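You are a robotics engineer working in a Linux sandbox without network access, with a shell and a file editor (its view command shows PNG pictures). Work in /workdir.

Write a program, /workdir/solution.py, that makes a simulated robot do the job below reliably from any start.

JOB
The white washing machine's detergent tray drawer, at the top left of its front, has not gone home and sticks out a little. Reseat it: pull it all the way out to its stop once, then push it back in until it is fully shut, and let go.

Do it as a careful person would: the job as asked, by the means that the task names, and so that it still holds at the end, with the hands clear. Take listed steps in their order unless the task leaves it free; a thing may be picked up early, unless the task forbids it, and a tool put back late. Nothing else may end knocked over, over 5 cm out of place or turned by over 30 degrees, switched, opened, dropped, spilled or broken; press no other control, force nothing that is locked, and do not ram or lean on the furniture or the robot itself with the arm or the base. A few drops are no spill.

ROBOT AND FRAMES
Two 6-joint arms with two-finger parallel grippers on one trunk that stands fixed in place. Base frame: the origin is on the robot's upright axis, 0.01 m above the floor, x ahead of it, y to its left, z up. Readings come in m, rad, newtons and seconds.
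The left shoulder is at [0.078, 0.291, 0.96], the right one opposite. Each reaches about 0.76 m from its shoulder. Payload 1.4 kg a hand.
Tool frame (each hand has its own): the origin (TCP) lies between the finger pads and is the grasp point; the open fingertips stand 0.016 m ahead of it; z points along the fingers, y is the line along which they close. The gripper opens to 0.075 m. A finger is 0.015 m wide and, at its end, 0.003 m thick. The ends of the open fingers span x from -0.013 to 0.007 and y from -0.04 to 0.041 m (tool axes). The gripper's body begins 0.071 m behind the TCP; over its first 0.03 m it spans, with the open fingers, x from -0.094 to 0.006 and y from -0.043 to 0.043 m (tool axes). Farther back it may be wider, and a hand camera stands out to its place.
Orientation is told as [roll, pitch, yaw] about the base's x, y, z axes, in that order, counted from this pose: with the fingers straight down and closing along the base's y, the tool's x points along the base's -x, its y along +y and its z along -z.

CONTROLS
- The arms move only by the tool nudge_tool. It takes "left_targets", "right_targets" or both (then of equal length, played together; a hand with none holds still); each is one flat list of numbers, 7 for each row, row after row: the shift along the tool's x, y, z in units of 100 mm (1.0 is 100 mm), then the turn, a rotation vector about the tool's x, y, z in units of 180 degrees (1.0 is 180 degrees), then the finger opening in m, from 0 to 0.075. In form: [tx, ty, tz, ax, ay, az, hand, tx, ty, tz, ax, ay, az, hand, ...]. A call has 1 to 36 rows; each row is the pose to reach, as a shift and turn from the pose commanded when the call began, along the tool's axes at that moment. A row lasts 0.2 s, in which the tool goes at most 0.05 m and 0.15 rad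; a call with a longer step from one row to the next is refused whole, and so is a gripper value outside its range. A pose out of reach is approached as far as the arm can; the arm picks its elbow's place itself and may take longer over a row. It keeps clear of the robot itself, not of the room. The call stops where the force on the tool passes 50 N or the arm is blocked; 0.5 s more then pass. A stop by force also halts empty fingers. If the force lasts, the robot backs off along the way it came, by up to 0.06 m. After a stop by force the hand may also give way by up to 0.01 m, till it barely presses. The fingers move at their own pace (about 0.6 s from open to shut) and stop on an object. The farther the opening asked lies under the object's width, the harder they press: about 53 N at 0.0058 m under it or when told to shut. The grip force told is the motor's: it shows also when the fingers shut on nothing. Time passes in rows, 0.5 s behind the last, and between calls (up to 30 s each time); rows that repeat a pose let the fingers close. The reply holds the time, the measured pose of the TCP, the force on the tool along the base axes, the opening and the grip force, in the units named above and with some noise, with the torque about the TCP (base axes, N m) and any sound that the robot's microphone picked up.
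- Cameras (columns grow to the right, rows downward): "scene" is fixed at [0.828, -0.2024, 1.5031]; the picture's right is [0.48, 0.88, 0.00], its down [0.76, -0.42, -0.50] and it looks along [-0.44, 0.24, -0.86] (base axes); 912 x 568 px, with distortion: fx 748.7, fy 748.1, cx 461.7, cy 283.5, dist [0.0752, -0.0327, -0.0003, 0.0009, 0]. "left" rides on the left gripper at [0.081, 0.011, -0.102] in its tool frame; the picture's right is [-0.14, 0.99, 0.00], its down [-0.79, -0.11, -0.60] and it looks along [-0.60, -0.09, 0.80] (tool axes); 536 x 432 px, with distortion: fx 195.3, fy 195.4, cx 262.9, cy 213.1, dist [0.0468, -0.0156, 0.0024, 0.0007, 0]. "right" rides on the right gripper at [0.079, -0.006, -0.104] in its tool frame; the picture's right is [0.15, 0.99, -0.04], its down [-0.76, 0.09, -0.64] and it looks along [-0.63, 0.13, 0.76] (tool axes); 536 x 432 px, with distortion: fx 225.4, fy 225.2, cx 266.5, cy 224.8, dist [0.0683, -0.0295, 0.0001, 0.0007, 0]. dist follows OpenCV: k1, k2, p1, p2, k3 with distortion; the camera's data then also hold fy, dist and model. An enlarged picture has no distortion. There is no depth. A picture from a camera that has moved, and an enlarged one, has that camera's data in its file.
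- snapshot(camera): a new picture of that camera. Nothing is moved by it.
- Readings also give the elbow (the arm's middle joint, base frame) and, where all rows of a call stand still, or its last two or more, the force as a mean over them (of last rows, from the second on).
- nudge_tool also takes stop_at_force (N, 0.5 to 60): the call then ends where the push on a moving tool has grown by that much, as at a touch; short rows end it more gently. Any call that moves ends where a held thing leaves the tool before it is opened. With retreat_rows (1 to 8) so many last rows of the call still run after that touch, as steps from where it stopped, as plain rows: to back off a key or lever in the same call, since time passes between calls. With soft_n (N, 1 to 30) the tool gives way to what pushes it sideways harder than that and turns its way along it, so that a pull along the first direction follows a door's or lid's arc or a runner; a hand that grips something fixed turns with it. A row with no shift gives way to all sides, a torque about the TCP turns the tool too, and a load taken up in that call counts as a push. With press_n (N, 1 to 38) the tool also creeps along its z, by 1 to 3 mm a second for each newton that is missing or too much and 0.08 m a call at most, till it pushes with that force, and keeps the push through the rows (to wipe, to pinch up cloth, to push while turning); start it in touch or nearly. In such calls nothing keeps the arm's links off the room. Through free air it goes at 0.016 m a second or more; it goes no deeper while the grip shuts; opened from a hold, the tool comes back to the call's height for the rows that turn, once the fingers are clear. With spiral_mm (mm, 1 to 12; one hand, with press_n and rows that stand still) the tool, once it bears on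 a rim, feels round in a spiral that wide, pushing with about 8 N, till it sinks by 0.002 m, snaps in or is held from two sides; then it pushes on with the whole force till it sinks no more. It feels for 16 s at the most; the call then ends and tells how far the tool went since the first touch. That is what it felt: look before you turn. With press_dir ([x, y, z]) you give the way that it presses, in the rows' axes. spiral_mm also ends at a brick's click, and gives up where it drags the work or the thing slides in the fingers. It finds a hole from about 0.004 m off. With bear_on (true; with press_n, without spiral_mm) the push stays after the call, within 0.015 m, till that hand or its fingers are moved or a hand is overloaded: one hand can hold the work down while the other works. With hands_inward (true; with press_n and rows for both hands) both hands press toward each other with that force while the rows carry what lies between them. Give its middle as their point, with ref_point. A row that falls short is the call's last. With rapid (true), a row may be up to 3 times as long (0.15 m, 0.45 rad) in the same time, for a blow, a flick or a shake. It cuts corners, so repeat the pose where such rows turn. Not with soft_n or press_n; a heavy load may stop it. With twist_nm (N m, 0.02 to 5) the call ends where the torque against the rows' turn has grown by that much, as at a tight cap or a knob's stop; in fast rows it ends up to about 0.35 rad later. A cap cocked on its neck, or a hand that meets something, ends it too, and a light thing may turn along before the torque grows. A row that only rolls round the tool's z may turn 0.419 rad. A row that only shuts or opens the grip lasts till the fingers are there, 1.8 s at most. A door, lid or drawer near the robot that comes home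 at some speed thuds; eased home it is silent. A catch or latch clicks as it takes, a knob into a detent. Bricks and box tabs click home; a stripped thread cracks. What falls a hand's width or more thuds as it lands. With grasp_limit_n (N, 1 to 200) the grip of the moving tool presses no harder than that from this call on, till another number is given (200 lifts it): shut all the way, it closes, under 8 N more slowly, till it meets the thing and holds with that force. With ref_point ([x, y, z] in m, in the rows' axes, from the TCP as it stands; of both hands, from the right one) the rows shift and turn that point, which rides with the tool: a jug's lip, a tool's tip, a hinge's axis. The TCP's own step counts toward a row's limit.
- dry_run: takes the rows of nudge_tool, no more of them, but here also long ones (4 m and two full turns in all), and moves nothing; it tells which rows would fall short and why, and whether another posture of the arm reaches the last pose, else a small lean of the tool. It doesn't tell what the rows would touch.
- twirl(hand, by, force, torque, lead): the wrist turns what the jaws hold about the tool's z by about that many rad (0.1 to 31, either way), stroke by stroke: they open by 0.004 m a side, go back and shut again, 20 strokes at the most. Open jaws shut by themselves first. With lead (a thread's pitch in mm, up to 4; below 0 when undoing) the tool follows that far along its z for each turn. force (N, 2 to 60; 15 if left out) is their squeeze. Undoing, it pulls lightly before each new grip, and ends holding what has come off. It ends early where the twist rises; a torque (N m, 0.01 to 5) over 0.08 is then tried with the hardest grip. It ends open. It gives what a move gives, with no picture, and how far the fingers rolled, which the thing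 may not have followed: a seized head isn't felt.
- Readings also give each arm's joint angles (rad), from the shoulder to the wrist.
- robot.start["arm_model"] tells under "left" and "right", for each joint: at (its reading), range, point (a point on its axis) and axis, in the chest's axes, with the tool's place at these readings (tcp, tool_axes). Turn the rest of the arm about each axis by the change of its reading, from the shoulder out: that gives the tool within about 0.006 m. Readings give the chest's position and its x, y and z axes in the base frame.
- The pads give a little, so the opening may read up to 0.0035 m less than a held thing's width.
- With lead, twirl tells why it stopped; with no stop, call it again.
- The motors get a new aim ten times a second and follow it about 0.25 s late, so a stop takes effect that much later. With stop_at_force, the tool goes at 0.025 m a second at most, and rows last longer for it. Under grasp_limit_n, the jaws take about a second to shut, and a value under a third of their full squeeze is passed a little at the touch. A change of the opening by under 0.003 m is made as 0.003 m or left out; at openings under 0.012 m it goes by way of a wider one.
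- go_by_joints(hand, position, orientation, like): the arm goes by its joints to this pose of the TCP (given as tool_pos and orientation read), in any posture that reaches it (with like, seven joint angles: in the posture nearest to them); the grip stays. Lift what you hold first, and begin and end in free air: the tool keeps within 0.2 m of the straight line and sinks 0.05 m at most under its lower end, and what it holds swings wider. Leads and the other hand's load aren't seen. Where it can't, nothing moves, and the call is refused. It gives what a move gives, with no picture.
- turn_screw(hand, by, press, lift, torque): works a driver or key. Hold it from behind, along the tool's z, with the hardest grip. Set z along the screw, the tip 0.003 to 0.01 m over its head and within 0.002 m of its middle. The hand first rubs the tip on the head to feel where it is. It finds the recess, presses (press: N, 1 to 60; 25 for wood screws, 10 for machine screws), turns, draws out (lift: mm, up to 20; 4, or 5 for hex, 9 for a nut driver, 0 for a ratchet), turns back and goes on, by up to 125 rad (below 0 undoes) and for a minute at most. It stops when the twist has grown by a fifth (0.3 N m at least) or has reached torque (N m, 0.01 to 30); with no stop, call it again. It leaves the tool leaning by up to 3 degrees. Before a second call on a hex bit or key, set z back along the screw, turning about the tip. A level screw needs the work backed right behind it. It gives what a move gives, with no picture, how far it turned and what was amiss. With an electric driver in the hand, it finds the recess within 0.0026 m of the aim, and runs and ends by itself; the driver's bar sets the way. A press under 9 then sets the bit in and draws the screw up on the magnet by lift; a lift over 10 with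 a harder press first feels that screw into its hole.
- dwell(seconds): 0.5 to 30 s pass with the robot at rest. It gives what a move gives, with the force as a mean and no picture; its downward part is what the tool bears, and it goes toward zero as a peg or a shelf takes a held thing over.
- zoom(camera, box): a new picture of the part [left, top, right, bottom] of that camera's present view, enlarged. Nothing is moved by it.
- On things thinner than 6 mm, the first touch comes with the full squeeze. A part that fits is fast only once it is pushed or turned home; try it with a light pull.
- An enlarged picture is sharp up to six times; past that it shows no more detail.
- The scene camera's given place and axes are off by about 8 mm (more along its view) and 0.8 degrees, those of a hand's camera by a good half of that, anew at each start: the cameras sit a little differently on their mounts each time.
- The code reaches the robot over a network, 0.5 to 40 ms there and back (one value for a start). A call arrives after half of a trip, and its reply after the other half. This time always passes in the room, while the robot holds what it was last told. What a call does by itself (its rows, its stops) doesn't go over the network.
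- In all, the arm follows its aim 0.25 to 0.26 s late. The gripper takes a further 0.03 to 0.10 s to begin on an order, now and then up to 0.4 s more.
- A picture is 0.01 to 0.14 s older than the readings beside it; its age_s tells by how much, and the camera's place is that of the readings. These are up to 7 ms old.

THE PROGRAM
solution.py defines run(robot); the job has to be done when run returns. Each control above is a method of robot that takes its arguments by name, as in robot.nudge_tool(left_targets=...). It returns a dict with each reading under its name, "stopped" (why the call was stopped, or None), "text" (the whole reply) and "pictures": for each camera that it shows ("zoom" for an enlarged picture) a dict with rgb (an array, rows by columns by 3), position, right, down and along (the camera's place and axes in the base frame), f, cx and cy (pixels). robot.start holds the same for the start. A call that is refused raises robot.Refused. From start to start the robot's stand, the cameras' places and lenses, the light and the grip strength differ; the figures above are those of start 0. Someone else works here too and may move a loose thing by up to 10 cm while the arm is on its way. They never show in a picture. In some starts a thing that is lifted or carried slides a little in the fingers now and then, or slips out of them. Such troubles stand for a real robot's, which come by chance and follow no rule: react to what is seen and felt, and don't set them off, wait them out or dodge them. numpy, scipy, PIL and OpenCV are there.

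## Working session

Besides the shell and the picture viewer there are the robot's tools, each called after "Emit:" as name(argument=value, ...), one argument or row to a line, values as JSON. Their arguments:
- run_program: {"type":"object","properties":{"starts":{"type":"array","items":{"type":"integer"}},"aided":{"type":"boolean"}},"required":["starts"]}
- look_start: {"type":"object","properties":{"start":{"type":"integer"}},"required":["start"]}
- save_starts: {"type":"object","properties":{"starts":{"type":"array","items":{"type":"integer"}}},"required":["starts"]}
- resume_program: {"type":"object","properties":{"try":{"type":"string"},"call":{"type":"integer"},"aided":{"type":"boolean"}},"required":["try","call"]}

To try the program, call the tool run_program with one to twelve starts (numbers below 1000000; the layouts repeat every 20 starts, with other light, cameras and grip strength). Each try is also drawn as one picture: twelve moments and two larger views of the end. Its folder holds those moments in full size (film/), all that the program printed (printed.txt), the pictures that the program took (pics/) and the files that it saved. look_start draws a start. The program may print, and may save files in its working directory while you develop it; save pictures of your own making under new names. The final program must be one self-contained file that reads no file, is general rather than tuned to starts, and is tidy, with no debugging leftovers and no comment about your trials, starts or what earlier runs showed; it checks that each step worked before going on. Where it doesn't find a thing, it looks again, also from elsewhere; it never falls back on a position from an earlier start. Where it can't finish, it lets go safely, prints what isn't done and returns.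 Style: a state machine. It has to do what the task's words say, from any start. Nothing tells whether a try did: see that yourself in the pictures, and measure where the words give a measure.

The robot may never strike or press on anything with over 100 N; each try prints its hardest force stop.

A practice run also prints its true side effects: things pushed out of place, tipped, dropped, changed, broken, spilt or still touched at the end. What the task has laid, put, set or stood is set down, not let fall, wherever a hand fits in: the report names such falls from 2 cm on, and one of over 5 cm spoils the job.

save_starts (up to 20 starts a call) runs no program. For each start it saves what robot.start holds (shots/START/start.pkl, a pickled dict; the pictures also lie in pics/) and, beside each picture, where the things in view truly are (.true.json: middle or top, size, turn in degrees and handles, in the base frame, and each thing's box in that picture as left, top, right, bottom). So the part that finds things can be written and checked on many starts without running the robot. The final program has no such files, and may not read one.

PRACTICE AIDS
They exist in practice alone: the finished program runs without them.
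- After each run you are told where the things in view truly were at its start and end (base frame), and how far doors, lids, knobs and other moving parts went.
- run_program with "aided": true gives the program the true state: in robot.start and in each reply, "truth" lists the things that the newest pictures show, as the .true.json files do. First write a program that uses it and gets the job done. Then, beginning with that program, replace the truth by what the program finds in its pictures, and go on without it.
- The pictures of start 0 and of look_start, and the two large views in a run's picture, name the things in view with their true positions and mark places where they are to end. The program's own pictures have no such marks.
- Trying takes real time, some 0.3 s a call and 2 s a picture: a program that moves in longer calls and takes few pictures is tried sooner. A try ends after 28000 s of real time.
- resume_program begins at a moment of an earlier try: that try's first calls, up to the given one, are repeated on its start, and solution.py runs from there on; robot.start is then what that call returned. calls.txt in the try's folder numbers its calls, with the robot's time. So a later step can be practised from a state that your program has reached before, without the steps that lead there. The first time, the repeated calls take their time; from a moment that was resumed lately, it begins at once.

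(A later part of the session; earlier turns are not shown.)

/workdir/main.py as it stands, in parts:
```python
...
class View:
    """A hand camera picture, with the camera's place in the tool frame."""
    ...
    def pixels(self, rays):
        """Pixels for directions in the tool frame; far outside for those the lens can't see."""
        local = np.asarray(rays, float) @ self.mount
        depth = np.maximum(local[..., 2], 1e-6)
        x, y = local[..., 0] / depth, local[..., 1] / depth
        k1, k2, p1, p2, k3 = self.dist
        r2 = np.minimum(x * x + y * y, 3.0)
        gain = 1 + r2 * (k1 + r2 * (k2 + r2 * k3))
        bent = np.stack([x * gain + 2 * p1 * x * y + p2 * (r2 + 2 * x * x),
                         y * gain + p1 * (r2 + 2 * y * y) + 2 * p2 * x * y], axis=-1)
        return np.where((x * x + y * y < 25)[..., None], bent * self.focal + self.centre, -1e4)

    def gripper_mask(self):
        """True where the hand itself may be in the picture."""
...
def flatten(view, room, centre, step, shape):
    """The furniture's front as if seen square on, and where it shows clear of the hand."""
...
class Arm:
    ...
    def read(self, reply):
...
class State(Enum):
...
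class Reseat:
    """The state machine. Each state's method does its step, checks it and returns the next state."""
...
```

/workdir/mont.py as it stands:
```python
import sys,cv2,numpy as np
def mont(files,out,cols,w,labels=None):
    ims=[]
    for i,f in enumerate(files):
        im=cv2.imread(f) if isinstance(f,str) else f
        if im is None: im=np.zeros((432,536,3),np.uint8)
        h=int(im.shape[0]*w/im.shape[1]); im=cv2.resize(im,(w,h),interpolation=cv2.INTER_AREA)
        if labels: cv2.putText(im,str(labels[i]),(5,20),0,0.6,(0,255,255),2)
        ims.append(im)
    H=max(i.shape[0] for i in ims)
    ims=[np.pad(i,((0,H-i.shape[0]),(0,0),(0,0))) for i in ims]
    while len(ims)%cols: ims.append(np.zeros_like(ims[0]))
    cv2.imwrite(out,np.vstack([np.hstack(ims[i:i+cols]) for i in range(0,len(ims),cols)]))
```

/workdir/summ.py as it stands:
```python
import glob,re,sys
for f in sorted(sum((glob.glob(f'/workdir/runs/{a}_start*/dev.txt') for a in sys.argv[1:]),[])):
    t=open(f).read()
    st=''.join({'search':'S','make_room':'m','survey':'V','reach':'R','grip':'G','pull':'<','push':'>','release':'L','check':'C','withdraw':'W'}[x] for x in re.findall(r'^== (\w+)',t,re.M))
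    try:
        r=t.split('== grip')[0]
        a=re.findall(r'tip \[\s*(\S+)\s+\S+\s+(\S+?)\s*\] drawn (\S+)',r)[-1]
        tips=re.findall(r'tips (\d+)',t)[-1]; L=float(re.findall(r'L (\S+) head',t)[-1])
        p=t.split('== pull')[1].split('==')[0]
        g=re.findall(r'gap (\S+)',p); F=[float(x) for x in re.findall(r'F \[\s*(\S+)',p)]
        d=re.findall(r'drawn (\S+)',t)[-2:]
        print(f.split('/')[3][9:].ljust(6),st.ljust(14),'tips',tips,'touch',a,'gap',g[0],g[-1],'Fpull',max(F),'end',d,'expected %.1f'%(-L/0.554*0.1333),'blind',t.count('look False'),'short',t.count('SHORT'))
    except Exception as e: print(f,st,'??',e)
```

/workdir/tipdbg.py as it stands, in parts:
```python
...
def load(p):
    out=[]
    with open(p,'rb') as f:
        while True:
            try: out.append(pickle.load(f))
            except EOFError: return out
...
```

```bash
cd /workdir && cp main.py solution.py; python3 summ.py 024; grep -h LEFT runs/024*/dev.txt | cut -c1-200; for s in 91442 316; do echo "### $s"; awk '/^== pull/{f=1} /^== push/{f=0} f' runs/024_start$s/dev.txt | grep -v "^right" | sed 's/out of reach.*can: row [0-9]* (row [0-9]*://' | cut -c1-135 | tail -n +8 | head -62; done
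```

```text
107    SmVRG<>LCW     tips 1 touch ('1.8', '1.', '-1.0') gap 13.0 12.7 Fpull 15.1 end ['-19.5', '-17.6'] expected -19.1 blind 0 short 0
316    SmVRG<>LCRG>LCW tips 1 touch ('-1.1', '0.1', '-3.4') gap 13.0 13.8 Fpull 13.6 end ['-20.2', '-19.5'] expected -18.7 blind 0 short 10
77122  SSmVRG<>LCW    tips 1 touch ('-0.7', '1.2', '-1.9') gap 15.4 15.6 Fpull 11.8 end ['-22.2', '-20.9'] expected -20.9 blind 0 short 3
91442  SSmVRG<>LCW    tips 1 touch ('-0.1', '-0.2', '-0.4') gap 15.4 15.7 Fpull 10.7 end ['-21.1', '-20.4'] expected -21.1 blind 0 short 3
  LEFT t 15.7 cmd [-17.8  59.5   0. ] pos [357.8 -55.8 898.3] F [ 1.1 -3.1 -0.3] gap 75.0 0.0212   
### 91442
  t 52.3 cmd [-40.   0.   0.] pos [-72.8   0.2 -56.2] F [ 4.4 -1.6  0. ] gap 15.1 0.0687   
  t 58.2 cmd [-40.   0.   0.] pos [-112.8    0.5  -56.3] F [ 3.9 -1.3 -1. ] gap 15.1 0.1086   
  t 63.1 cmd [-40.   0.   0.] pos [-144.9    0.7  -56.1] F [ 3.  -1.5 -2.3] gap 15.2 0.1405  SHORT  joint 4 at its end (1 is at the sho
  t 65.0 cmd [-3. -0.  0.] pos [-146.9    0.7  -55.7] F [ 2.8 -1.  -1.9] gap 15.2 0.1427   
  t 67.2 cmd [-3. -0.  0.] pos [-149.8    0.8  -55.8] F [ 4.1 -1.2 -2.2] gap 15.3 0.1454   
  t 68.7 cmd [-3. -0.  0.] pos [-151.5    1.2  -56.1] F [ 2.8 -1.4 -2. ] gap 15.3 0.1472  SHORT  joint 4 at its end (1 is at the should
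  t 69.9 cmd [0. 0. 0.] pos [-152.4    0.5  -55.6] F [ 2.8 -0.1 -1.9] gap 15.6 0.1482   
  t 71.8 cmd [-3. -0.  0.] pos [-155.5    1.   -55.4] F [ 2.6 -1.3 -5.3] gap 15.6 0.1512   
  t 74.1 cmd [-40.   0.   0.] pos [-163.     0.1  -55.6] F [ 0.3 -0.1 -4.2] gap 15.5 0.1589 the force on the tool changed by as  
  t 76.0 cmd [-3. -0.  0.] pos [-163.1    0.9  -55.7] F [ 4.4 -1.5  0.2] gap 15.6 0.1589   
  t 78.0 cmd [-3. -0.  0.] pos [-165.5    1.1  -56.7] F [ 9.  -1.6 -3.4] gap 15.6 0.1589   
  t 80.1 cmd [-3. -0.  0.] pos [-165.6    1.3  -56.7] F [10.7 -2.1 -3.6] gap 15.7 0.1589   
### 316
  t 51.6 cmd [-40.  -0.   0.] pos [-67.8  15.4 -55.1] F [ 4.  -0.8 -0.5] gap 12.7 0.0774  SHORT  joint 4 at its end (1 is at the should
  t 53.5 cmd [-3.  0.  0.] pos [-70.6  15.1 -55. ] F [ 3.1 -0.2 -0.1] gap 13.0 0.0799   
  t 55.4 cmd [-3.  0.  0.] pos [-73.6  15.2 -54.8] F [ 3.4  0.4 -0.4] gap 13.0 0.083   
  t 57.1 cmd [-3.  0.  0.] pos [-75.6  15.3 -54.9] F [3.6 0.1 0.1] gap 13.0 0.0851  SHORT  joint 4 at its end (1 is at the shoulder); s
  t 58.3 cmd [0. 0. 0.] pos [-75.7  15.1 -54.7] F [3.4 0.3 0.3] gap 13.2 0.0854   
  t 60.2 cmd [-3.  0.  0.] pos [-77.4  15.1 -54.5] F [ 3.3 -0.9  0.4] gap 13.2 0.0872   
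  t 64.1 cmd [-40.  -0.   0.] pos [-101.7   15.2  -54.8] F [ 3.2  0.6 -0.3] gap 13.5 0.1114  SHORT  joint 4 at its end (1 is at the sho
  t 66.2 cmd [-3.  0.  0.] pos [-103.7   15.   -54.4] F [4.6 1.3 0.4] gap 13.5 0.113   
  t 68.2 cmd [-3.  0.  0.] pos [-105.8   14.7  -54.7] F [4.8 2.1 0.4] gap 13.5 0.1152   
  t 70.3 cmd [-3.  0.  0.] pos [-110.5   15.1  -54.6] F [ 1.5  0.8 -0.7] gap 13.5 0.1198   
  t 71.2 cmd [-40.  -0.   0.] pos [-111.3   15.1  -54.4] F [ 3.   2.2 -0.7] gap 13.5 0.1208  SHORT  joint 4 at its end (1 is at the sho
  t 73.1 cmd [-3.  0.  0.] pos [-111.7   14.9  -54.5] F [4.3 2.2 0.2] gap 13.5 0.121   
  t 75.2 cmd [-3.  0.  0.] pos [-113.6   14.8  -54.6] F [ 3.5  1.1 -0.2] gap 13.5 0.1229   
  t 77.1 cmd [-3.  0.  0.] pos [-117.3   14.9  -54.3] F [ 2.9  2.1 -0.1] gap 13.5 0.1266   
  t 79.1 cmd [-3.  0.  0.] pos [-120.7   14.7  -54.4] F [3.9 3.6 0.5] gap 13.5 0.1301   
  t 79.8 cmd [-40.  -0.   0.] pos [-120.7   14.7  -54.4] F [ 3.   2.8 -0.3] gap 13.5 0.1301  SHORT  joint 4 at its end (1 is at the sho
  t 81.7 cmd [-3.  0.  0.] pos [-122.9   14.6  -54.5] F [2.8 2.1 0.2] gap 13.5 0.132   
  t 83.6 cmd [-3.  0.  0.] pos [-124.    14.4  -54.3] F [ 4.7  3.3 -0.1] gap 13.5 0.1331   
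  t 85.7 cmd [-3.  0.  0.] pos [-128.5   14.5  -54.2] F [3.6 2.9 0.2] gap 13.5 0.1377   
  t 87.6 cmd [-3.  0.  0.] pos [-129.7   14.4  -54.3] F [3.8 2.3 0.2] gap 13.5 0.1386   
  t 88.5 cmd [-40.  -0.   0.] pos [-131.9   14.3  -54.1] F [2.6 3.  0.6] gap 13.8 0.1409  SHORT  joint 4 at its end (1 is at the should
  t 90.5 cmd [-3.  0.  0.] pos [-134.9   14.3  -54.1] F [ 3.8  1.5 -1.1] gap 13.5 0.1436   
  t 92.6 cmd [-3.  0.  0.] pos [-135.1   14.3  -54.3] F [6.9 2.5 0.1] gap 13.5 0.1436   
  t 94.5 cmd [-3.  0.  0.] pos [-136.4   14.9  -55. ] F [ 9.9  0.3 -2.9] gap 13.8 0.1436   
  t 96.4 cmd [-3.  0.  0.] pos [-137.1   14.5  -55.6] F [13.6  0.6 -4.2] gap 13.8 0.1436   
```

```bash
cd /workdir && awk '/^== push/{f=1} f' runs/024_start316/dev.txt | grep -v "^right" | sed 's/out of reach.*can: row [0-9]* (row [0-9]*://' | cut -c1-125 | sed -n 12,40p; head -16 runs/024_start316/dev.txt | cut -c1-190
```

```text
  t 130.1 cmd [40.  0.  0.] pos [ -6.8  11.1 -53.1] F [-5.8  2.8  2.9] gap 13.5 0.0175   
  t 133.5 cmd [40.  0.  0.] pos [ 11.3  12.4 -52.6] F [0.3 0.3 0.3] gap 13.5 0.0  the force on the tool changed by a  thud
  t 135.4 cmd [ 3. -0.  0.] pos [ 11.7  13.2 -53. ] F [-5.7  2.3  3.2] gap 13.5 0.0   
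  t 137.3 cmd [ 3. -0.  0.] pos [ 12.1  13.8 -52.6] F [-11.6   3.6   5.3] gap 13.5 -0.0   
  t 139.2 cmd [2.9 0.  0. ] pos [ 12.2  13.8 -52.9] F [-19.8   8.1  10.7] gap 13.5 -0.0   
  t 140.9 cmd [1.8 0.  0. ] pos [ 12.2  13.8 -52.8] F [-21.6   8.6  11.1] gap 13.5 -0.0   
  t 142.5 cmd [ 1.6 -0.   0. ] pos [ 12.3  13.7 -53. ] F [-24.6   9.7  12.9] gap 13.5 -0.0   
  t 144.0 cmd [ 1.3 -0.   0. ] pos [ 12.3  13.7 -53. ] F [-27.1   9.8  13. ] gap 13.5 -0.0   
  t 145.1 cmd [-4. -0.  0.] pos [ 12.2  13.4 -52.8] F [-19.6   7.8   8.6] gap 13.5 -0.0   
  t 146.2 cmd [-3.1 -0.   0. ] pos [ 12.1  13.4 -52.8] F [-14.9   4.5   6.9] gap 13.5 -0.0   
  t 147.3 cmd [-2.2  0.   0. ] pos [ 11.9  13.3 -52.8] F [-10.5   3.3   4. ] gap 13.5 -0.0   
  t 148.4 cmd [-1.3  0.   0. ] pos [ 11.9  13.3 -52.7] F [-5.1  1.9  2.6] gap 13.5 -0.0   
  t 149.6 cmd [-1. -0.  0.] pos [ 11.8  13.3 -52.7] F [-3.4  1.   1.6] gap 13.5 -0.0   
     look True tip [-0.8  0.4  3.8] drawn -23.4
== release
  t 150.9 cmd [0. 0. 0.] pos [ 10.7  12.2 -55. ] F [-2.2  0.9  0.5] gap 19.4 0.0   
  t 152.0 cmd [-4. -0.  0.] pos [  8.7  10.6 -57.7] F [ 2.5 -0.9 -1.7] gap 27.5 -0.0   
  t 154.2 cmd [-44.7   0.    0. ] pos [-38.   13.2 -65.1] F [ 2.7 -0.5 -4.2] gap 27.5 0.0   
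  t 155.5 cmd [0. 0. 0.] pos [-35.8   9.7 -51. ] F [-2.7  0.4  3.2] gap 27.5 0.0   
     look True tip [43.7  7.9 -6.9] drawn -20.0
== check
== reach
  t 157.1 cmd [ 8.   7.9 -4.8] pos [-27.3  17.4 -53. ] F [-1.5  0.5  3. ] gap 27.5 0.0   
     look True tip [35.5 -0.3 -5.3] drawn -20.3
  t 158.4 cmd [ 8.  -0.3 -3.7] pos [-18.4  16.3 -53.8] F [-1.9  0.5  3.9] gap 27.5 0.0   
     look True tip [26.7  0.7 -4.5] drawn -20.3
  t 159.8 cmd [ 8.   0.7 -3.1] pos [-10.7  17.4 -58.2] F [-1.7 -0.1  1.6] gap 27.5 0.0   
     look True tip [18.7 -0.7 -0.2] drawn -20.0
  t 161.2 cmd [ 7.5 -0.7 -0.2] pos [ -3.7  16.1 -58.1] F [-2.8  1.   3.9] gap 27.5 0.0   
== search
  t 4.8 cmd [-41.1  25.8  50.3] pos [ 359.6 -259.5  927.8] F [2.2 2.1 0. ] gap 27.5 0.0191   
  t 9.5 cmd [ 66.   47.4 -38.7] pos [ 424.2 -214.6  889.5] F [-2.4 -2.2  1.4] gap 27.5 0.0191   
  L 80.5 head 39.5 mid [ 652.2 -125.1  776.5] ridge [  0.   -0.2 -55.3] tips 1 [ 0.  0. 16.] att None
== make_room
== survey
  t 11.9 cmd [  64.4  -76.1 -153.3] pos [ 236.6 -483.5  799.7] F [-1.7  1.1 -0.1] gap 27.5 0.0191  SHORT out of reach, approached as far as the arm can: row 7 (row 7: joint 4 at its end (1 i
right joints allow a tu 
  t 12.7 cmd [ 52.5 -30.7 -72. ] pos [ 243.4 -488.3  794.3] F [-0.5  1.6  3.9] gap 27.5 0.0191  SHORT out of reach, approached as far as the arm can: row 1 (row 1: joint 4 at its end (1 is a
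right joints allow a tur 
  t 13.7 cmd [ 80.2 -26.  -71.7] pos [ 264.1 -496.9  779.4] F [-0.8  0.6  2.8] gap 27.5 0.0191  SHORT out of reach, approached as far as the arm can: row 2 (row 2: joint 4 at its end (1 is a
right joints allow a tu 
  t 15.7 cmd [ 76.  -19.3 -54.5] pos [ 338.9 -519.3  726.5] F [-2.5  0.9  3.8] gap 27.5 0.0191   
  L 77.9 head 40.0 mid [ 642.3 -137.3  778.9] ridge [  0.    1.  -53.3] tips 1 [17.2  1.1 10. ] att [ -0. -12.]
== reach
  t 17.9 cmd [ 8.  21.5 -4.3] pos [-58.9  19.2 -61.2] F [-0.6  0.8  2.4] gap 27.5 0.0191   
```

```bash
cd /workdir && cp main.py main_v4.py && cat main.py devlog.py > solution.py
```

```text
(no output)
```

Emit:
run_program(
  starts=[810000,820021,830042,840063,850084,860105,870126,880147,890168,900189,910210,920231],
  aided=true,
)

```text
start 810000: the program ran to its end; ended at 131 s after 75 calls; force stops 0; side effects: none; picture: runs/025_start810000/film.png
truly, at the start (base frame, m): detergent drawer middle [0.713, 0.022, 0.827], slid to 0.0216 (shut 0.0, open 0.162); dish brush middle [0.678, 0.472, 0.965], turned -123.0 degrees
truly, at the end (base frame, m): detergent drawer middle [0.728, 0.038, 0.827], slid to 0.0 (shut 0.0, open 0.162); washing machine programme dial middle [0.873, -0.183, 0.833], turned to 0.0 degrees (shut 0.0, open 300.0); dish brush middle [0.678, 0.472, 0.965], turned -123.0 degrees; steel mixing bowl middle [0.717, 0.213, 1.001], turned -143.0 degrees; sponge middle [0.977, -0.108, 0.962]
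truly, parts that move: detergent drawer slides from 0 (shut) to 162 (open) mm: 21.6 at the start, 0 to 161.7 on the way, 0 at the end; washing machine programme dial turns from 0 (shut) to 300 (open) degrees: 0 at the start, 0 to 0 on the way, 0 at the end; washing machine power key slides from 0 (shut) to 3 (open) mm: -0 at the start, -0 to -0 on the way, -0 at the end
The drawer met its stop after 0.147 m.
The drawer is home, 0.021 m deeper than it was found.
Done: the drawer was pulled out to its stop and is shut.

start 820021: the program ran to its end; ended at 137 s after 80 calls; force stops 1, the hardest at 50 N; side effects: none; picture: runs/025_start820021/film.png
truly, at the start (base frame, m): detergent drawer middle [0.714, -0.064, 0.733], slid to 0.019 (shut 0.0, open 0.143); dish brush middle [0.704, 0.347, 0.855], turned -124.0 degrees
truly, at the end (base frame, m): detergent drawer middle [0.728, -0.051, 0.733], slid to 0.0 (shut 0.0, open 0.143); washing machine programme dial middle [0.848, -0.25, 0.738], turned to -0.0 degrees (shut 0.0, open 300.0); steel mixing bowl middle [0.787, 0.121, 0.886], turned -128.0 degrees; sponge middle [0.969, -0.214, 0.851]; dish brush middle [0.704, 0.347, 0.855], turned -124.0 degrees
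truly, parts that move: detergent drawer slides from 0 (shut) to 143 (open) mm: 19 at the start, -0 to 142.6 on the way, 0 at the end; washing machine programme dial turns from 0 (shut) to 300 (open) degrees: -0 at the start, -0 to -0 on the way, -0 at the end; right sink cupboard door turns from 0 (shut) to 88 (open) degrees: 0 at the start, 0 to 0 on the way, 0 at the end
The drawer met its stop after 0.131 m.
The drawer is home, 0.018 m deeper than it was found.
Done: the drawer was pulled out to its stop and is shut.

start 830042: the program ran to its end; ended at 133 s after 80 calls; force stops 0; side effects: none; picture: runs/025_start830042/film.png
truly, at the start (base frame, m): detergent drawer middle [0.57, 0.067, 0.823], slid to 0.0212 (shut 0.0, open 0.159); dish brush middle [0.568, 0.51, 0.959], turned -123.0 degrees; steel mixing bowl middle [0.58, 0.26, 0.994], turned -106.0 degrees; washing machine programme dial middle [0.71, -0.147, 0.829], turned to 0.0 degrees (shut 0.0, open 300.0)
truly, at the end (base frame, m): detergent drawer middle [0.586, 0.081, 0.823], slid to 0.0001 (shut 0.0, open 0.159); dish brush middle [0.568, 0.51, 0.959], turned -123.0 degrees; washing machine programme dial middle [0.71, -0.147, 0.829], turned to 0.0 degrees (shut 0.0, open 300.0); steel mixing bowl middle [0.58, 0.26, 0.994], turned -106.0 degrees
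truly, parts that move: detergent drawer slides from 0 (shut) to 159 (open) mm: 21.2 at the start, 0 to 158.9 on the way, 0.1 at the end; washing machine programme dial turns from 0 (shut) to 300 (open) degrees: 0 at the start, 0 to 0 on the way, 0 at the end; washing machine power key slides from 0 (shut) to 3 (open) mm: -0 at the start, -0 to -0 on the way, -0 at the end
The drawer met its stop after 0.143 m.
The drawer is home, 0.021 m deeper than it was found.
Done: the drawer was pulled out to its stop and is shut.

start 840063: the program ran to its end; ended at 126 s after 75 calls; force stops 1, the hardest at 50 N; side effects: none; picture: runs/025_start840063/film.png
truly, at the start (base frame, m): detergent drawer middle [0.714, -0.006, 0.727], slid to 0.0188 (shut 0.0, open 0.141); dish brush middle [0.645, 0.335, 0.848], turned -148.0 degrees; steel mixing bowl middle [0.759, 0.228, 0.879], turned -102.0 degrees; right sink cupboard door middle [0.48, 0.233, 0.441], turned to 0.0 degrees (shut 0.0, open 88.0)
truly, at the end (base frame, m): detergent drawer middle [0.726, 0.008, 0.727], slid to 0.0 (shut 0.0, open 0.141); dish brush middle [0.645, 0.335, 0.848], turned -148.0 degrees; steel mixing bowl middle [0.759, 0.228, 0.879], turned -102.0 degrees; right sink cupboard door middle [0.48, 0.233, 0.441], turned to 0.0 degrees (shut 0.0, open 88.0)
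truly, parts that move: detergent drawer slides from 0 (shut) to 141 (open) mm: 18.8 at the start, -0 to 141.3 on the way, 0 at the end; right sink cupboard door turns from 0 (shut) to 88 (open) degrees: 0 at the start, 0 to 0 on the way, 0 at the end
The drawer met its stop after 0.130 m.
The drawer is home, 0.019 m deeper than it was found.
Done: the drawer was pulled out to its stop and is shut.

start 850084: the program ran to its end; ended at 128 s after 77 calls; force stops 0; side effects: none; picture: runs/025_start850084/film.png
truly, at the start (base frame, m): 
truly, at the end (base frame, m): 
The drawer met its stop after 0.130 m.
The drawer is home, 0.018 m deeper than it was found.
Done: the drawer was pulled out to its stop and is shut.

start 860105: the program ran to its end; ended at 117 s after 69 calls; force stops 0; side effects: none; picture: runs/025_start860105/film.png
truly, at the start (base frame, m): 
truly, at the end (base frame, m): 
The drawer met its stop after 0.129 m.
The drawer is home, 0.018 m deeper than it was found.
Done: the drawer was pulled out to its stop and is shut.

start 870126: the program ran to its end; ended at 126 s after 75 calls; force stops 0; side effects: none; picture: runs/025_start870126/film.png
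truly, at the start (base frame, m): detergent drawer middle [0.696, 0.066, 0.816], slid to 0.021 (shut 0.0, open 0.158); dish brush middle [0.628, 0.503, 0.95], turned -123.0 degrees
truly, at the end (base frame, m): 
truly, parts that move: detergent drawer slides from 0 (shut) to 158 (open) mm: 21 at the start, 21 to 21 on the way, 21 at the end
The drawer met its stop after 0.143 m.
The drawer is home, 0.020 m deeper than it was found.
Done: the drawer was pulled out to its stop and is shut.

start 880147: the program ran to its end; ended at 128 s after 75 calls; force stops 0; side effects: none; picture: runs/025_start880147/film.png
truly, at the start (base frame, m): detergent drawer middle [0.752, -0.003, 0.735], slid to 0.0191 (shut 0.0, open 0.143); dish brush middle [0.698, 0.345, 0.857], turned -152.0 degrees; white mug middle [0.117, 0.799, 0.891], turned -111.0 degrees; kitchen tap spout middle [0.681, 0.662, 1.141], turned to 0.0 degrees (shut 0.0, open 60.0); kitchen tap lever middle [0.77, 0.658, 0.91], turned to 0.0 degrees (shut 0.0, open 40.0)
truly, at the end (base frame, m): detergent drawer middle [0.765, 0.012, 0.735], slid to 0.0 (shut 0.0, open 0.143); dish brush middle [0.698, 0.345, 0.857], turned -152.0 degrees; sponge middle [0.991, -0.081, 0.854]; steel mixing bowl middle [0.792, 0.174, 0.889], turned -94.0 degrees; white mug middle [0.117, 0.799, 0.891], turned -111.0 degrees; kitchen tap spout middle [0.681, 0.662, 1.141], turned to 0.0 degrees (shut 0.0, open 60.0); kitchen tap lever middle [0.77, 0.658, 0.91], turned to 0.0 degrees (shut 0.0, open 40.0)
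truly, parts that move: detergent drawer slides from 0 (shut) to 143 (open) mm: 19.1 at the start, 0 to 142.9 on the way, 0 at the end; kitchen tap spout turns from 0 (shut) to 60 (open) degrees: 0 at the start, 0 to 0 on the way, 0 at the end; kitchen tap lever turns from 0 (shut) to 40 (open) degrees: 0 at the start, 0 to 0 on the way, 0 at the end; washing machine programme dial turns from 0 (shut) to 300 (open) degrees: -0 at the start, -0 to -0 on the way, -0 at the end; right sink cupboard door turns from 0 (shut) to 88 (open) degrees: 0 at the start, 0 to 0 on the way, 0 at the end
The drawer met its stop after 0.130 m.
The drawer is home, 0.018 m deeper than it was found.
Done: the drawer was pulled out to its stop and is shut.

start 890168: the program ran to its end; ended at 134 s after 79 calls; force stops 0; side effects: none; picture: runs/025_start890168/film.png
truly, at the start (base frame, m): detergent drawer middle [0.682, -0.012, 0.809], slid to 0.0207 (shut 0.0, open 0.156); dish brush middle [0.662, 0.379, 0.942], turned -131.0 degrees
truly, at the end (base frame, m): detergent drawer middle [0.697, 0.003, 0.809], slid to 0.0 (shut 0.0, open 0.156); dish brush middle [0.662, 0.379, 0.942], turned -131.0 degrees
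truly, parts that move: detergent drawer slides from 0 (shut) to 156 (open) mm: 20.7 at the start, 0 to 155.5 on the way, 0 at the end; washing machine programme dial turns from 0 (shut) to 300 (open) degrees: 0 at the start, 0 to 0 on the way, 0 at the end
The drawer met its stop after 0.142 m.
The drawer is home, 0.020 m deeper than it was found.
Done: the drawer was pulled out to its stop and is shut.

start 900189: the program ran to its end; ended at 148 s after 99 calls; force stops 0; side effects: none; picture: runs/025_start900189/film.png
truly, at the start (base frame, m): detergent drawer middle [0.72, -0.024, 0.815], slid to 0.0212 (shut 0.0, open 0.159); dish brush middle [0.66, 0.351, 0.951], turned -139.0 degrees
truly, at the end (base frame, m): detergent drawer middle [0.735, -0.009, 0.815], slid to 0.0 (shut 0.0, open 0.159); dish brush middle [0.66, 0.351, 0.951], turned -139.0 degrees
truly, parts that move: detergent drawer slides from 0 (shut) to 159 (open) mm: 21.2 at the start, 0 to 158.8 on the way, 0 at the end
The drawer met its stop after 0.145 m.
The drawer is home, 0.019 m deeper than it was found.
Done: the drawer was pulled out to its stop and is shut.

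start 910210: the program ran to its end; ended at 134 s after 79 calls; force stops 1, the hardest at 50 N; side effects: none; picture: runs/025_start910210/film.png
truly, at the start (base frame, m): detergent drawer middle [0.674, 0.032, 0.832], slid to 0.0214 (shut 0.0, open 0.161)
truly, at the end (base frame, m): detergent drawer middle [0.688, 0.048, 0.832], slid to 0.0 (shut 0.0, open 0.161); steel mixing bowl middle [0.709, 0.251, 1.005], turned -105.0 degrees
truly, parts that move: detergent drawer slides from 0 (shut) to 161 (open) mm: 21.4 at the start, -0 to 160.5 on the way, 0 at the end; washing machine programme dial turns from 0 (shut) to 300 (open) degrees: 0 at the start, 0 to 0 on the way, 0 at the end
The drawer met its stop after 0.146 m.
The drawer is home, 0.021 m deeper than it was found.
Done: the drawer was pulled out to its stop and is shut.

start 920231: the program ran to its end; ended at 131 s after 78 calls; force stops 0; side effects: none; picture: runs/025_start920231/film.png
truly, at the start (base frame, m): detergent drawer middle [0.733, -0.08, 0.8], slid to 0.0207 (shut 0.0, open 0.155)
truly, at the end (base frame, m): detergent drawer middle [0.749, -0.067, 0.8], slid to 0.0 (shut 0.0, open 0.155); steel mixing bowl middle [0.804, 0.115, 0.967], turned -131.0 degrees; sponge middle [0.996, -0.239, 0.929]
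truly, parts that move: detergent drawer slides from 0 (shut) to 155 (open) mm: 20.7 at the start, -0 to 155.3 on the way, 0 at the end
The drawer met its stop after 0.140 m.
The drawer is home, 0.020 m deeper than it was found.
Done: the drawer was pulled out to its stop and is shut.
```

```bash
cd /workdir && python3 summ.py 025; sed '/^== pull/q' runs/025_start900189/dev.txt | cut -c1-150; grep -h LEFT runs/025*/dev.txt | cut -c1-120
```

```text
810000 SmVRG<>LCW     tips 1 touch ('1.', '0.4', '-1.4') gap 15.0 14.6 Fpull 15.7 end ['-22.0', '-20.8'] expected -21.6 blind 0 short 0
820021 SmVRG<>LCW     tips 1 touch ('2.9', '-0.5', '-1.1') gap 12.9 12.9 Fpull 12.6 end ['-18.9', '-18.4'] expected -19.2 blind 0 short 0
830042 SSmVRG<>LCW    tips 1 touch ('1.2', '0.8', '-0.4') gap 15.6 15.3 Fpull 13.8 end ['-21.2', '-21.1'] expected -21.2 blind 0 short 0
840063 SmVRG<>LCW     tips 1 touch ('1.6', '0.6', '0.2') gap 12.8 12.8 Fpull 16.5 end ['-19.6', '-18.6'] expected -19.1 blind 0 short 0
850084 SmVRG<>LCW     tips 1 touch ('1.3', '-0.9', '-0.2') gap 13.7 13.3 Fpull 13.8 end ['-18.4', '-18.1'] expected -19.0 blind 0 short 0
860105 SmVRG<>LCW     tips 1 touch ('1.5', '-0.1', '-2.7') gap 13.0 12.8 Fpull 14.6 end ['-18.2', '-18.1'] expected -19.2 blind 0 short 0
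870126 SmVRG<>LCW     tips 1 touch ('1.7', '0.8', '-2.1') gap 14.7 14.5 Fpull 14.1 end ['-20.1', '-20.1'] expected -21.3 blind 0 short 0
880147 SmVRG<>LCW     tips 1 touch ('3.1', '0.4', '-2.3') gap 13.0 12.8 Fpull 16.6 end ['-18.6', '-17.7'] expected -19.3 blind 0 short 0
890168 SmVRG<>LCW     tips 1 touch ('2.1', '-0.4', '-0.0') gap 14.7 14.5 Fpull 15.4 end ['-20.3', '-20.1'] expected -20.8 blind 0 short 0
900189 SmVRLRG<>LCW   tips 1 touch ('-0.3', '0.6', '-1.9') gap 14.3 14.3 Fpull 13.5 end ['-21.0', '-19.5'] expected -21.3 blind 1 short 0
910210 SmVRG<>LCW     tips 1 touch ('0.9', '1.1', '-0.4') gap 14.6 14.6 Fpull 15.3 end ['-21.7', '-20.9'] expected -21.4 blind 0 short 0
920231 SmVRG<>LCW     tips 1 touch ('0.1', '-0.7', '-2.5') gap 14.3 14.0 Fpull 13.6 end ['-21.3', '-20.4'] expected -20.7 blind 0 short 0
== search
  t 4.8 cmd [ 14.8 -19.7 -64.5] pos [ 360.4 -260.1  930.7] F [-2.   1.8  1.9] gap 28.3 0.0212   
  t 9.5 cmd [ 67.4  53.8 -25.6] pos [ 422.2 -206.7  901.7] F [-1.9 -1.3  0.5] gap 28.3 0.0212   
  L 88.8 head 46.0 mid [692.5 -55.6 849. ] ridge [  0.   -0.  -60.8] tips 1 [ 0.  0. 16.] att None
== make_room
== survey
  t 12.8 cmd [127.5 -89.7 -98.3] pos [ 276.1 -541.2  810.1] F [-2.1  1.7  3.1] gap 28.3 0.0212   
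  t 14.2 cmd [ 34.4   6.5 -13.4] pos [ 309.9 -535.8  799.8] F [-3.9  1.8  4.6] gap 28.3 0.0212   
  t 15.6 cmd [36.3  5.3 -8.5] pos [ 346.  -530.   792.7] F [-3.4  1.3  2.6] gap 28.3 0.0212   
  t 17.1 cmd [29.7  0.1  0. ] pos [ 353.2 -545.   792.2] F [-3.6  1.4  3. ] gap 28.3 0.0212   
  L 88.5 head 48.2 mid [683.1 -50.9 852.8] ridge [  0.  -27.5 -59.8] tips 1 [ 4.4 -3.7 18.8] att [  0.6 -14.1]
== reach
  t 19.4 cmd [  8.  -23.7  -4.7] pos [-52.4 -21.8 -66. ] F [-2.5  2.8  2.6] gap 28.3 0.0212   
     look True tip [27.4 -3.8 -1. ] drawn 2.2
  t 20.8 cmd [ 8.  -3.8 -0.7] pos [-44.7 -26.9 -66.6] F [-3.6  2.3  2.5] gap 28.3 0.0212   
     look True tip [20.1  1.8 -0.4] drawn 1.8
  t 22.2 cmd [ 8.   1.8 -0.3] pos [-38.3 -26.5 -66.7] F [-3.5  2.5  2.2] gap 28.3 0.0212   
     look True tip [14.8  3.1 -0.4] drawn 0.7
  t 23.4 cmd [ 5.9  0.  -0.3] pos [-32.1 -25.8 -66.4] F [-3.5  1.5  3.2] gap 28.3 0.0212   
     look True tip [ 8.4  2.3 -0.8] drawn 1.0
  t 24.6 cmd [ 3.4 -0.  -0.5] pos [-28.7 -26.  -66.8] F [-4.3  2.2  3.3] gap 28.3 0.0212   
     look True tip [ 5.1  2.5 -0.4] drawn 0.9
  t 25.7 cmd [ 3.   0.  -0.3] pos [-25.4 -26.1 -67.6] F [-5.9  3.3  4.7] gap 28.3 0.0212   
     look True tip [2.  2.6 0.5] drawn 0.7
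  t 26.9 cmd [3.  0.  0.4] pos [-23.2 -25.9 -67.1] F [-6.   2.8  3.5] gap 28.3 0.0211   
     look True tip [-0.5  2.3 -0.1] drawn 0.9
  t 28.1 cmd [ 3.   0.  -0.1] pos [-20.9 -26.4 -67.6] F [-6.4  2.8  3.6] gap 28.3 0.0189   
     look False tip [-2.8  2.8  0.4] drawn 0.9
== release
  t 29.5 cmd [-1.  0.  0.] pos [-20.9 -26.4 -67.6] F [-5.6  2.5  4. ] gap 28.3 0.0189   
  t 30.6 cmd [-1.  0.  0.] pos [-21.  -26.4 -67.5] F [-3.3  1.1  1.6] gap 28.3 0.0189   
  t 32.7 cmd [-47.7   0.    0. ] pos [-68.7 -23.4 -83.9] F [ 3.8 -2.  -3.7] gap 28.3 0.0191   
  t 33.9 cmd [0. 0. 0.] pos [-67.2 -25.7 -71.7] F [-0.1  0.6  1.3] gap 28.3 0.0191   
     look True tip [45.   0.2  4.6] drawn -0.2
== reach
  t 35.3 cmd [8.  0.2 3.2] pos [-61.8 -25.2 -67.7] F [-4.3  2.   1.8] gap 28.3 0.0191   
     look True tip [40.8  1.9  0.1] drawn -1.4
  t 36.6 cmd [8.  1.9 0. ] pos [-53.1 -24.2 -62.4] F [-4.   2.3  3.7] gap 28.3 0.0191   
     look True tip [32.2  0.5 -5.4] drawn -1.3
  t 38.0 cmd [ 8.   0.5 -3.7] pos [-45.3 -23.1 -67. ] F [-3.9  2.1  3.4] gap 28.3 0.0191   
     look True tip [24.3 -0.5 -0.8] drawn -1.3
  t 39.4 cmd [ 8.  -0.5 -0.5] pos [-37.4 -23.2 -67.5] F [-3.7  1.3  3.5] gap 28.3 0.0191   
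     look True tip [16.4 -0.9 -0.2] drawn -1.3
  t 40.8 cmd [ 6.6 -0.9 -0.1] pos [-30.7 -24.5 -67.6] F [-4.1  3.1  2.8] gap 28.3 0.0191   
     look True tip [ 9.3  0.3 -0.3] drawn -0.9
  t 42.0 cmd [ 3.7 -0.  -0.2] pos [-27.5 -23.3 -68.7] F [-2.7  1.4  2.7] gap 28.3 0.0191   
     look True tip [ 6.4 -1.   1.2] drawn -1.2
  t 43.2 cmd [3.  0.  0.8] pos [-24.  -24.3 -67.8] F [-4.5  2.4  2.3] gap 28.3 0.0191   
     look True tip [2.6 0.1 0. ] drawn -1.0
  t 44.4 cmd [3. 0. 0.] pos [-21.2 -25.2 -67.6] F [-4.3  2.2  3.3] gap 28.3 0.0191   
     look True tip [-0.2  0.8  0. ] drawn -0.9
  t 45.6 cmd [3. 0. 0.] pos [-20.1 -25.4 -67.9] F [-6.6  3.1  4.1] gap 28.3 0.0184   
     look True tip [-0.3  1.3  0.6] drawn -1.9
== grip
  t 46.8 cmd [ 2. -0.  0.] pos [-17.5 -26.3 -68.1] F [-7.2  2.7  5. ] gap 20.4 0.0168   
  t 47.9 cmd [ 1. -0.  0.] pos [-16.1 -26.3 -65.6] F [-6.1  2.2  3.3] gap 14.6 0.0161   
== pull
```

```bash
cd /workdir && cp main.py solution.py && cat > replay.py <<'E'
import pickle,glob,sys,numpy as np
import main
from main import *
from tipdbg import load
from multiprocessing import Pool
np.set_printoptions(precision=1,suppress=True,linewidth=220)
class R: start=pickle.load(open('shots/0/start.pkl','rb'))
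fr=main.find_ridge
def one(p):
    A=load(p); j=Reseat(R); a=j.arm; it=iter(A); rec=[]
    def nxt(zoom):
        x=next(it)
        assert zoom!=bool('dist' in x[0] and np.any(x[0]['dist'])),'order'
        a.tcp,a.axes,a.gap=x[1:]; return View(*x)
    a.view=lambda:nxt(False); a.enlarge=lambda *k:nxt(True); a.shift=j.idle_arm.shift=lambda *k,**w:None
    def f(*k):
        r=fr(*k); rec.append((k,r)); return r
    main.find_ridge=f
    st=State.SEARCH
    try:
        while st is not State.REACH: j.visits[st]+=1; st=getattr(j,st.name.lower())()
    except (AssertionError,StopIteration) as e: return p,None
    return p,rec
if __name__=='__main__':
    P={p.split('start')[1]:p for p in sorted(glob.glob('runs/*/views.pkl')) if p[5:8] not in('024',)}
    out=dict(Pool(4).map(one,list(P.values())))
    pickle.dump(out,open('/tmp/ridges.pkl','wb'))
    print(len(out),'unreplayable',sum(r is None for r in out.values()))
    for p,rec in out.items():
        if rec is None: continue
        M=np.array([[np.nan]*3 if r is None else r*1e3 for _,r in rec])
        if np.isnan(M).any() or np.abs(M[:,1]).max()>7 or np.ptp(M[:,2])>2.5: print(p[5:-10].ljust(16),M[:,1],M[:,2])
E
OMP_NUM_THREADS=1 python3 replay.py
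```

```text
71 unreplayable 0
010_start0       [ -0.5  -3.5 -12.2  -4.8 -12.2] [-60.3 -60.3 -60.3 -60.3 -60.3]
010_start7       [ -1.   -7.8 -12.5  -8.8 -12.8] [-54.8 -53.8 -53.8 -53.8 -53.8]
011_start100     [ -1.   -2.  -11.5  -2.3 -11.8] [-60.8 -60.3 -60.3 -60.3 -60.3]
011_start101     [-1.5 -0.  -8.5 -0.5 -8. ] [-54.8 -53.8 -53.8 -53.8 -53.8]
011_start103     [ -0.8   0.5  -9.2   0.5 -10. ] [-54.3 -53.3 -53.8 -53.3 -53.3]
011_start105     [-0.2  2.5 -7.2  2.5 -7. ] [-55.3 -53.3 -53.8 -53.3 -53.8]
012_start106     [ 0.8 -3.3 -8.8 -3.8 -8.5] [-61.8 -59.3 -59.3 -59.3 -58.8]
013_start107     [ -0.8 -10.  -12.8 -10.8 -13.8] [-54.8 -53.8 -53.8 -53.3 -53.3]
012_start108     [ 1.  -3.5 -9.2 -3.3 -9.5] [-60.8 -58.2 -58.2 -58.2 -58.2]
011_start109     [ -0.   -0.5 -10.   -1.2 -10. ] [-60.8 -59.8 -59.8 -59.8 -59.3]
012_start110     [-0.8  0.2 -9.  -1.2 -9.8] [-60.3 -59.8 -59.8 -59.8 -59.3]
012_start111     [-0.2  0.8 -7.   0.2 -7.2] [-57.8 -58.2 -58.2 -57.8 -57.8]
013_start112     [ -0.5  -1.2  -9.8  -2.8 -10. ] [-54.8 -54.8 -54.8 -55.3 -54.8]
012_start113     [ 0.5 -1.5 -7.8 -1.8 -8.2] [-59.8 -59.3 -59.3 -59.3 -58.8]
012_start114     [ 0.8 -2.  -8.8 -2.3 -9.8] [-62.3 -59.8 -59.8 -59.3 -59.3]
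014_start115     [ 0.8 -0.8 -9.2 -1.8 -9.2] [-56.8 -54.8 -54.8 -54.8 -54.8]
012_start117     [-1.8 -1.8 -9.8 -1.2 -8.8] [-59.3 -58.2 -57.8 -57.8 -57.8]
013_start118     [-12.   -9.8 -14.8 -10.5 -14.5] [-60.8 -58.2 -58.8 -58.2 -58.2]
014_start119     [ -0.2  -1.2  -9.8  -1.2 -10. ] [-54.3 -54.3 -54.3 -54.3 -54.3]
014_start120     [ -0.8  -4.  -12.5  -4.5 -12.5] [-61.3 -60.8 -60.8 -60.8 -60.3]
013_start121     [-1.   3.5 -7.2  3.  -8. ] [-54.3 -53.3 -53.3 -53.3 -53.3]
013_start122     [ 1.2  1.2 -8.2  1.5 -8.2] [-60.3 -59.3 -59.3 -59.3 -59.3]
014_start123     [-0.2  1.2 -8.2 -0.  -8.8] [-53.8 -53.3 -53.3 -53.3 -53.3]
014_start127     [  0.5  -7.  -11.8  -7.  -12.2] [-54.8 -53.8 -53.8 -53.3 -53.8]
013_start129     [ -0.5  -1.5 -12.5  -2.  -13. ] [-60.8 -59.8 -59.8 -59.3 -59.3]
014_start131     [-0.8  2.  -7.   1.2 -7.5] [-58.2 -58.2 -57.8 -57.8 -57.8]
015_start147     [ -0.8  -8.2 -13.8  -8.5 -13.2] [-54.8 -53.8 -53.8 -54.3 -53.8]
014_start167     [ -0.   -8.2 -12.8  -7.8 -12.8] [-55.3 -54.3 -54.3 -53.8 -53.8]
015_start140     [ -1.   -1.8 -11.2  -1.8 -11.2] [-61.3 -60.8 -60.8 -60.3 -60.3]
015_start154     [ 1.2  0.5 -9.5  9.2 -9. ] [-62.8 -59.8 -59.8 -59.8 -59.8]
017_start200     [ -1.2  -3.  -13.   -3.5 -13.5] [-60.3 -60.8 -60.3 -60.3 -60.3]
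017_start201     [-0.8  0.8 -8.8 -0.5 -8.8] [-54.3 -53.8 -53.8 -53.3 -53.3]
017_start203     [-1.2 -1.  -9.2 -2.  -9.5] [-54.3 -53.8 -53.3 -53.3 -53.3]
017_start207     [ -0.5 -10.8 -14.  -10.8 -14.2] [-54.8 -53.8 -53.8 -53.8 -53.8]
017_start208     [ 1.  -1.5 -8.8 -2.  -9.5] [-60.8 -58.8 -58.8 -58.2 -58.2]
017_start209     [ -0.8  -2.5 -11.   -2.8 -11.2] [-60.8 -59.8 -59.8 -59.8 -59.8]
017_start210     [ 0.2 -1.5 -9.2 -2.  -9.8] [-60.3 -59.8 -60.3 -59.8 -59.8]
023_start12343   [ -0.5  -1.  -11.   -1.  -11.5] [-54.3 -53.3 -53.3 -52.8 -53.3]
022_start234568  [ 0.2 -2.5 -9.2 -2.5 -9.8] [-60.3 -58.2 -58.2 -58.2 -57.8]
022_start345679  [-0.5  2.8 -7.2  1.5 -8. ] [-54.3 -54.3 -54.3 -54.3 -54.3]
023_start456710  [ -0.5  -0.2 -10.2  -1.5 -10.8] [-59.8 -59.8 -59.8 -59.8 -59.8]
022_start45677   [  0.2  -1.   -9.8  -0.8 -10. ] [-59.3 -57.8 -57.8 -57.8 -57.2]
022_start678919  [ -0.8  -1.2  -9.   -3.  -10.2] [-55.3 -54.3 -54.3 -54.3 -54.3]
022_start77122   [ 1.5  2.8 -8.2  1.2 -8.2] [-59.8 -59.3 -59.3 -59.3 -59.3]
023_start98761   [-0.8  2.  -8.2  2.8 -8. ] [-54.3 -53.8 -53.8 -53.8 -53.8]
025_start810000  [ -0.2  -1.2 -10.5  -2.3 -10.2] [-60.3 -60.8 -60.3 -60.3 -60.3]
025_start820021  [-1.2  0.8 -8.8  0.5 -9. ] [-54.8 -53.8 -53.8 -53.8 -53.8]
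025_start840063  [-0.8 -0.  -9.   0.2 -8.8] [-54.3 -53.3 -53.3 -53.3 -53.3]
025_start850084  [-0.  -0.5 -7.8 -0.5 -7. ] [-54.8 -53.3 -53.3 -54.3 -53.3]
025_start870126  [  0.2  -3.  -10.2  -3.3 -11.2] [-61.8 -59.3 -59.3 -59.3 -59.3]
025_start880147  [ -0.8  -8.5 -12.5  -8.8 -12.5] [-54.8 -53.8 -53.8 -54.3 -53.8]
025_start890168  [ 0.8 -0.  -8.8  0.2 -8.8] [-60.8 -58.8 -58.8 -58.2 -58.2]
025_start900189  [ -0.  -27.5   nan -29.    nan] [-60.8 -59.8   nan -59.8   nan]
025_start910210  [-0.  -0.2 -9.5 -0.8 -9.5] [-60.3 -60.3 -59.8 -59.8 -59.8]
025_start920231  [-0.8  1.5 -8.   1.2 -7.8] [-58.8 -57.8 -57.8 -57.8 -57.8]
```

```bash
cd /workdir && cat > rdbg.py <<'E'
import pickle,numpy as np,cv2
from main import *
from mont import mont
D=pickle.load(open('/tmp/ridges.pkl','rb'))
ims=[];sl=[]
for key in ('900189','start209'):
  for (view,room,spot,L),r in [v for k,v in D.items() if key in k][0][:3]:
    cell, shape, below = 0.0005, (180, 440), 0.068; tangent = spot[2] / L
    flat, clear, _ = flatten(view, room, spot[:2] + [0, below * tangent], cell * tangent, shape)
    slope = gaussian_filter(np.log(flat), (2, 4), order=(1, 0)) * clear
    a=np.clip(flat*(0.6+0.4*clear)*1.2,0,255); b=np.clip(128+slope*4000,0,255)
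    ims.append(cv2.cvtColor(np.vstack([a,b]).astype(np.uint8),cv2.COLOR_GRAY2BGR))
mont(ims,'m.png',3,440)
E
python3 rdbg.py
```

```text
(no output)
```

View /workdir/m.png

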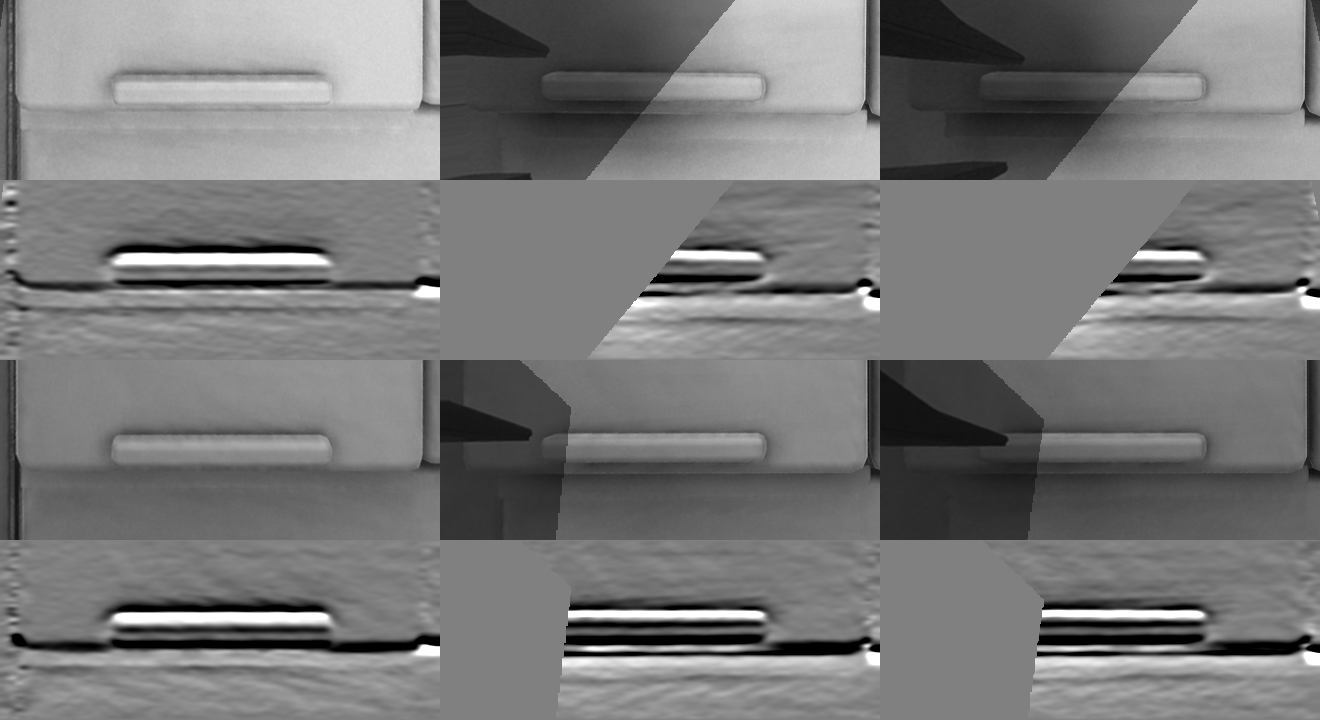

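```bash
cd /workdir && cat > mdbg.py <<'E'
import pickle,glob,numpy as np,cv2
from main import *
from mont import mont
P={p.split('start')[1][:-10]:p for p in sorted(glob.glob('runs/*/views.pkl'))}
rows=[]
for s,p in P.items():
    a=pickle.load(open(p,'rb')); v=View(*a); m=v.gripper_mask()
    c=(np.array([[-0.05,k*(v.gap/2+0.06),-0.14] for k in(-1,1)])-v.eye)@v.mount
    im=np.ascontiguousarray(np.asarray(a[0]['rgb'])[...,::-1]); cv2.drawContours(im,cv2.findContours(m.astype(np.uint8),0,1)[0],-1,(0,255,0),3)
    rows.append((round(float((np.hypot(c[:,0],c[:,1])/c[:,2]).max()),1),s,round(float(m.mean()),2),im))
rows.sort(key=lambda r:-r[0]); print([r[:3] for r in rows[:7]],rows[-1][:3])
pick=rows[:3]+rows[-2:]; mont([r[3] for r in pick],'m.png',5,280,[r[1] for r in pick])
E
python3 mdbg.py && python3 - <<'E'
s=open('/workdir/main.py').read()
def rep(a,b):
    global s
    assert s.count(a)==1,(s.count(a),a)
    s=s.replace(a,b)
rep('''far outside for those the lens can't see."""''','''those the lens can't see lie far out on their side."""''')
rep('''        depth = np.maximum(local[..., 2], 1e-6)
''','''        depth = np.maximum(local[..., 2], 0.2 * np.hypot(local[..., 0], local[..., 1]) + 1e-9)
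''')
rep('''        return np.where((x * x + y * y < 25)[..., None], bent * self.focal + self.centre, -1e4)
''','''        return bent * self.focal + self.centre
''')
open('/workdir/main.py','w').write(s)
E
python3 mdbg.py; OMP_NUM_THREADS=1 python3 replay.py | grep -E "unrepl|nan|900189"
```

```text
[(5.0, '900189', 0.31), (4.3, '210', 0.32), (4.3, '45677', 0.28), (4.1, '154', 0.26), (3.9, '117', 0.33), (3.9, '200', 0.27), (3.8, '115', 0.3)] (2.2, '205', 0.32)
[(5.0, '900189', 0.31), (4.3, '210', 0.32), (4.3, '45677', 0.28), (4.1, '154', 0.26), (3.9, '117', 0.33), (3.9, '200', 0.27), (3.8, '115', 0.3)] (2.2, '205', 0.32)
71 unreplayable 0
025_start900189  [ -0.   -1.5 -10.   -3.  -10. ] [-60.8 -59.8 -59.8 -59.8 -59.8]
```

View /workdir/m.png

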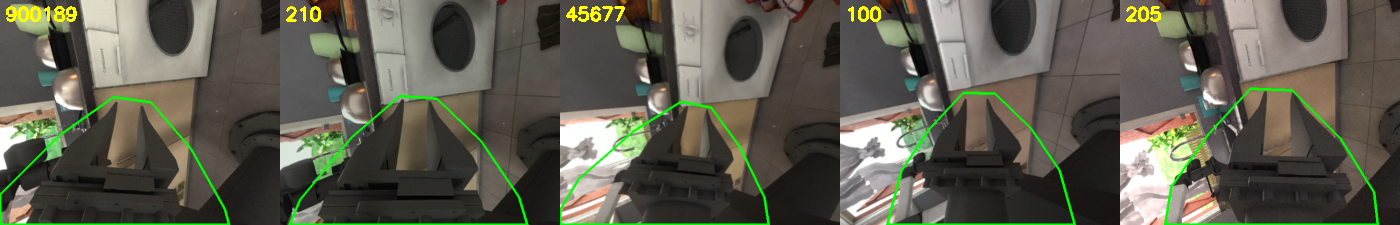

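```bash
cd /workdir && cp main.py main_v4.py && cat main.py devlog.py > solution.py
```

```text
(no output)
```

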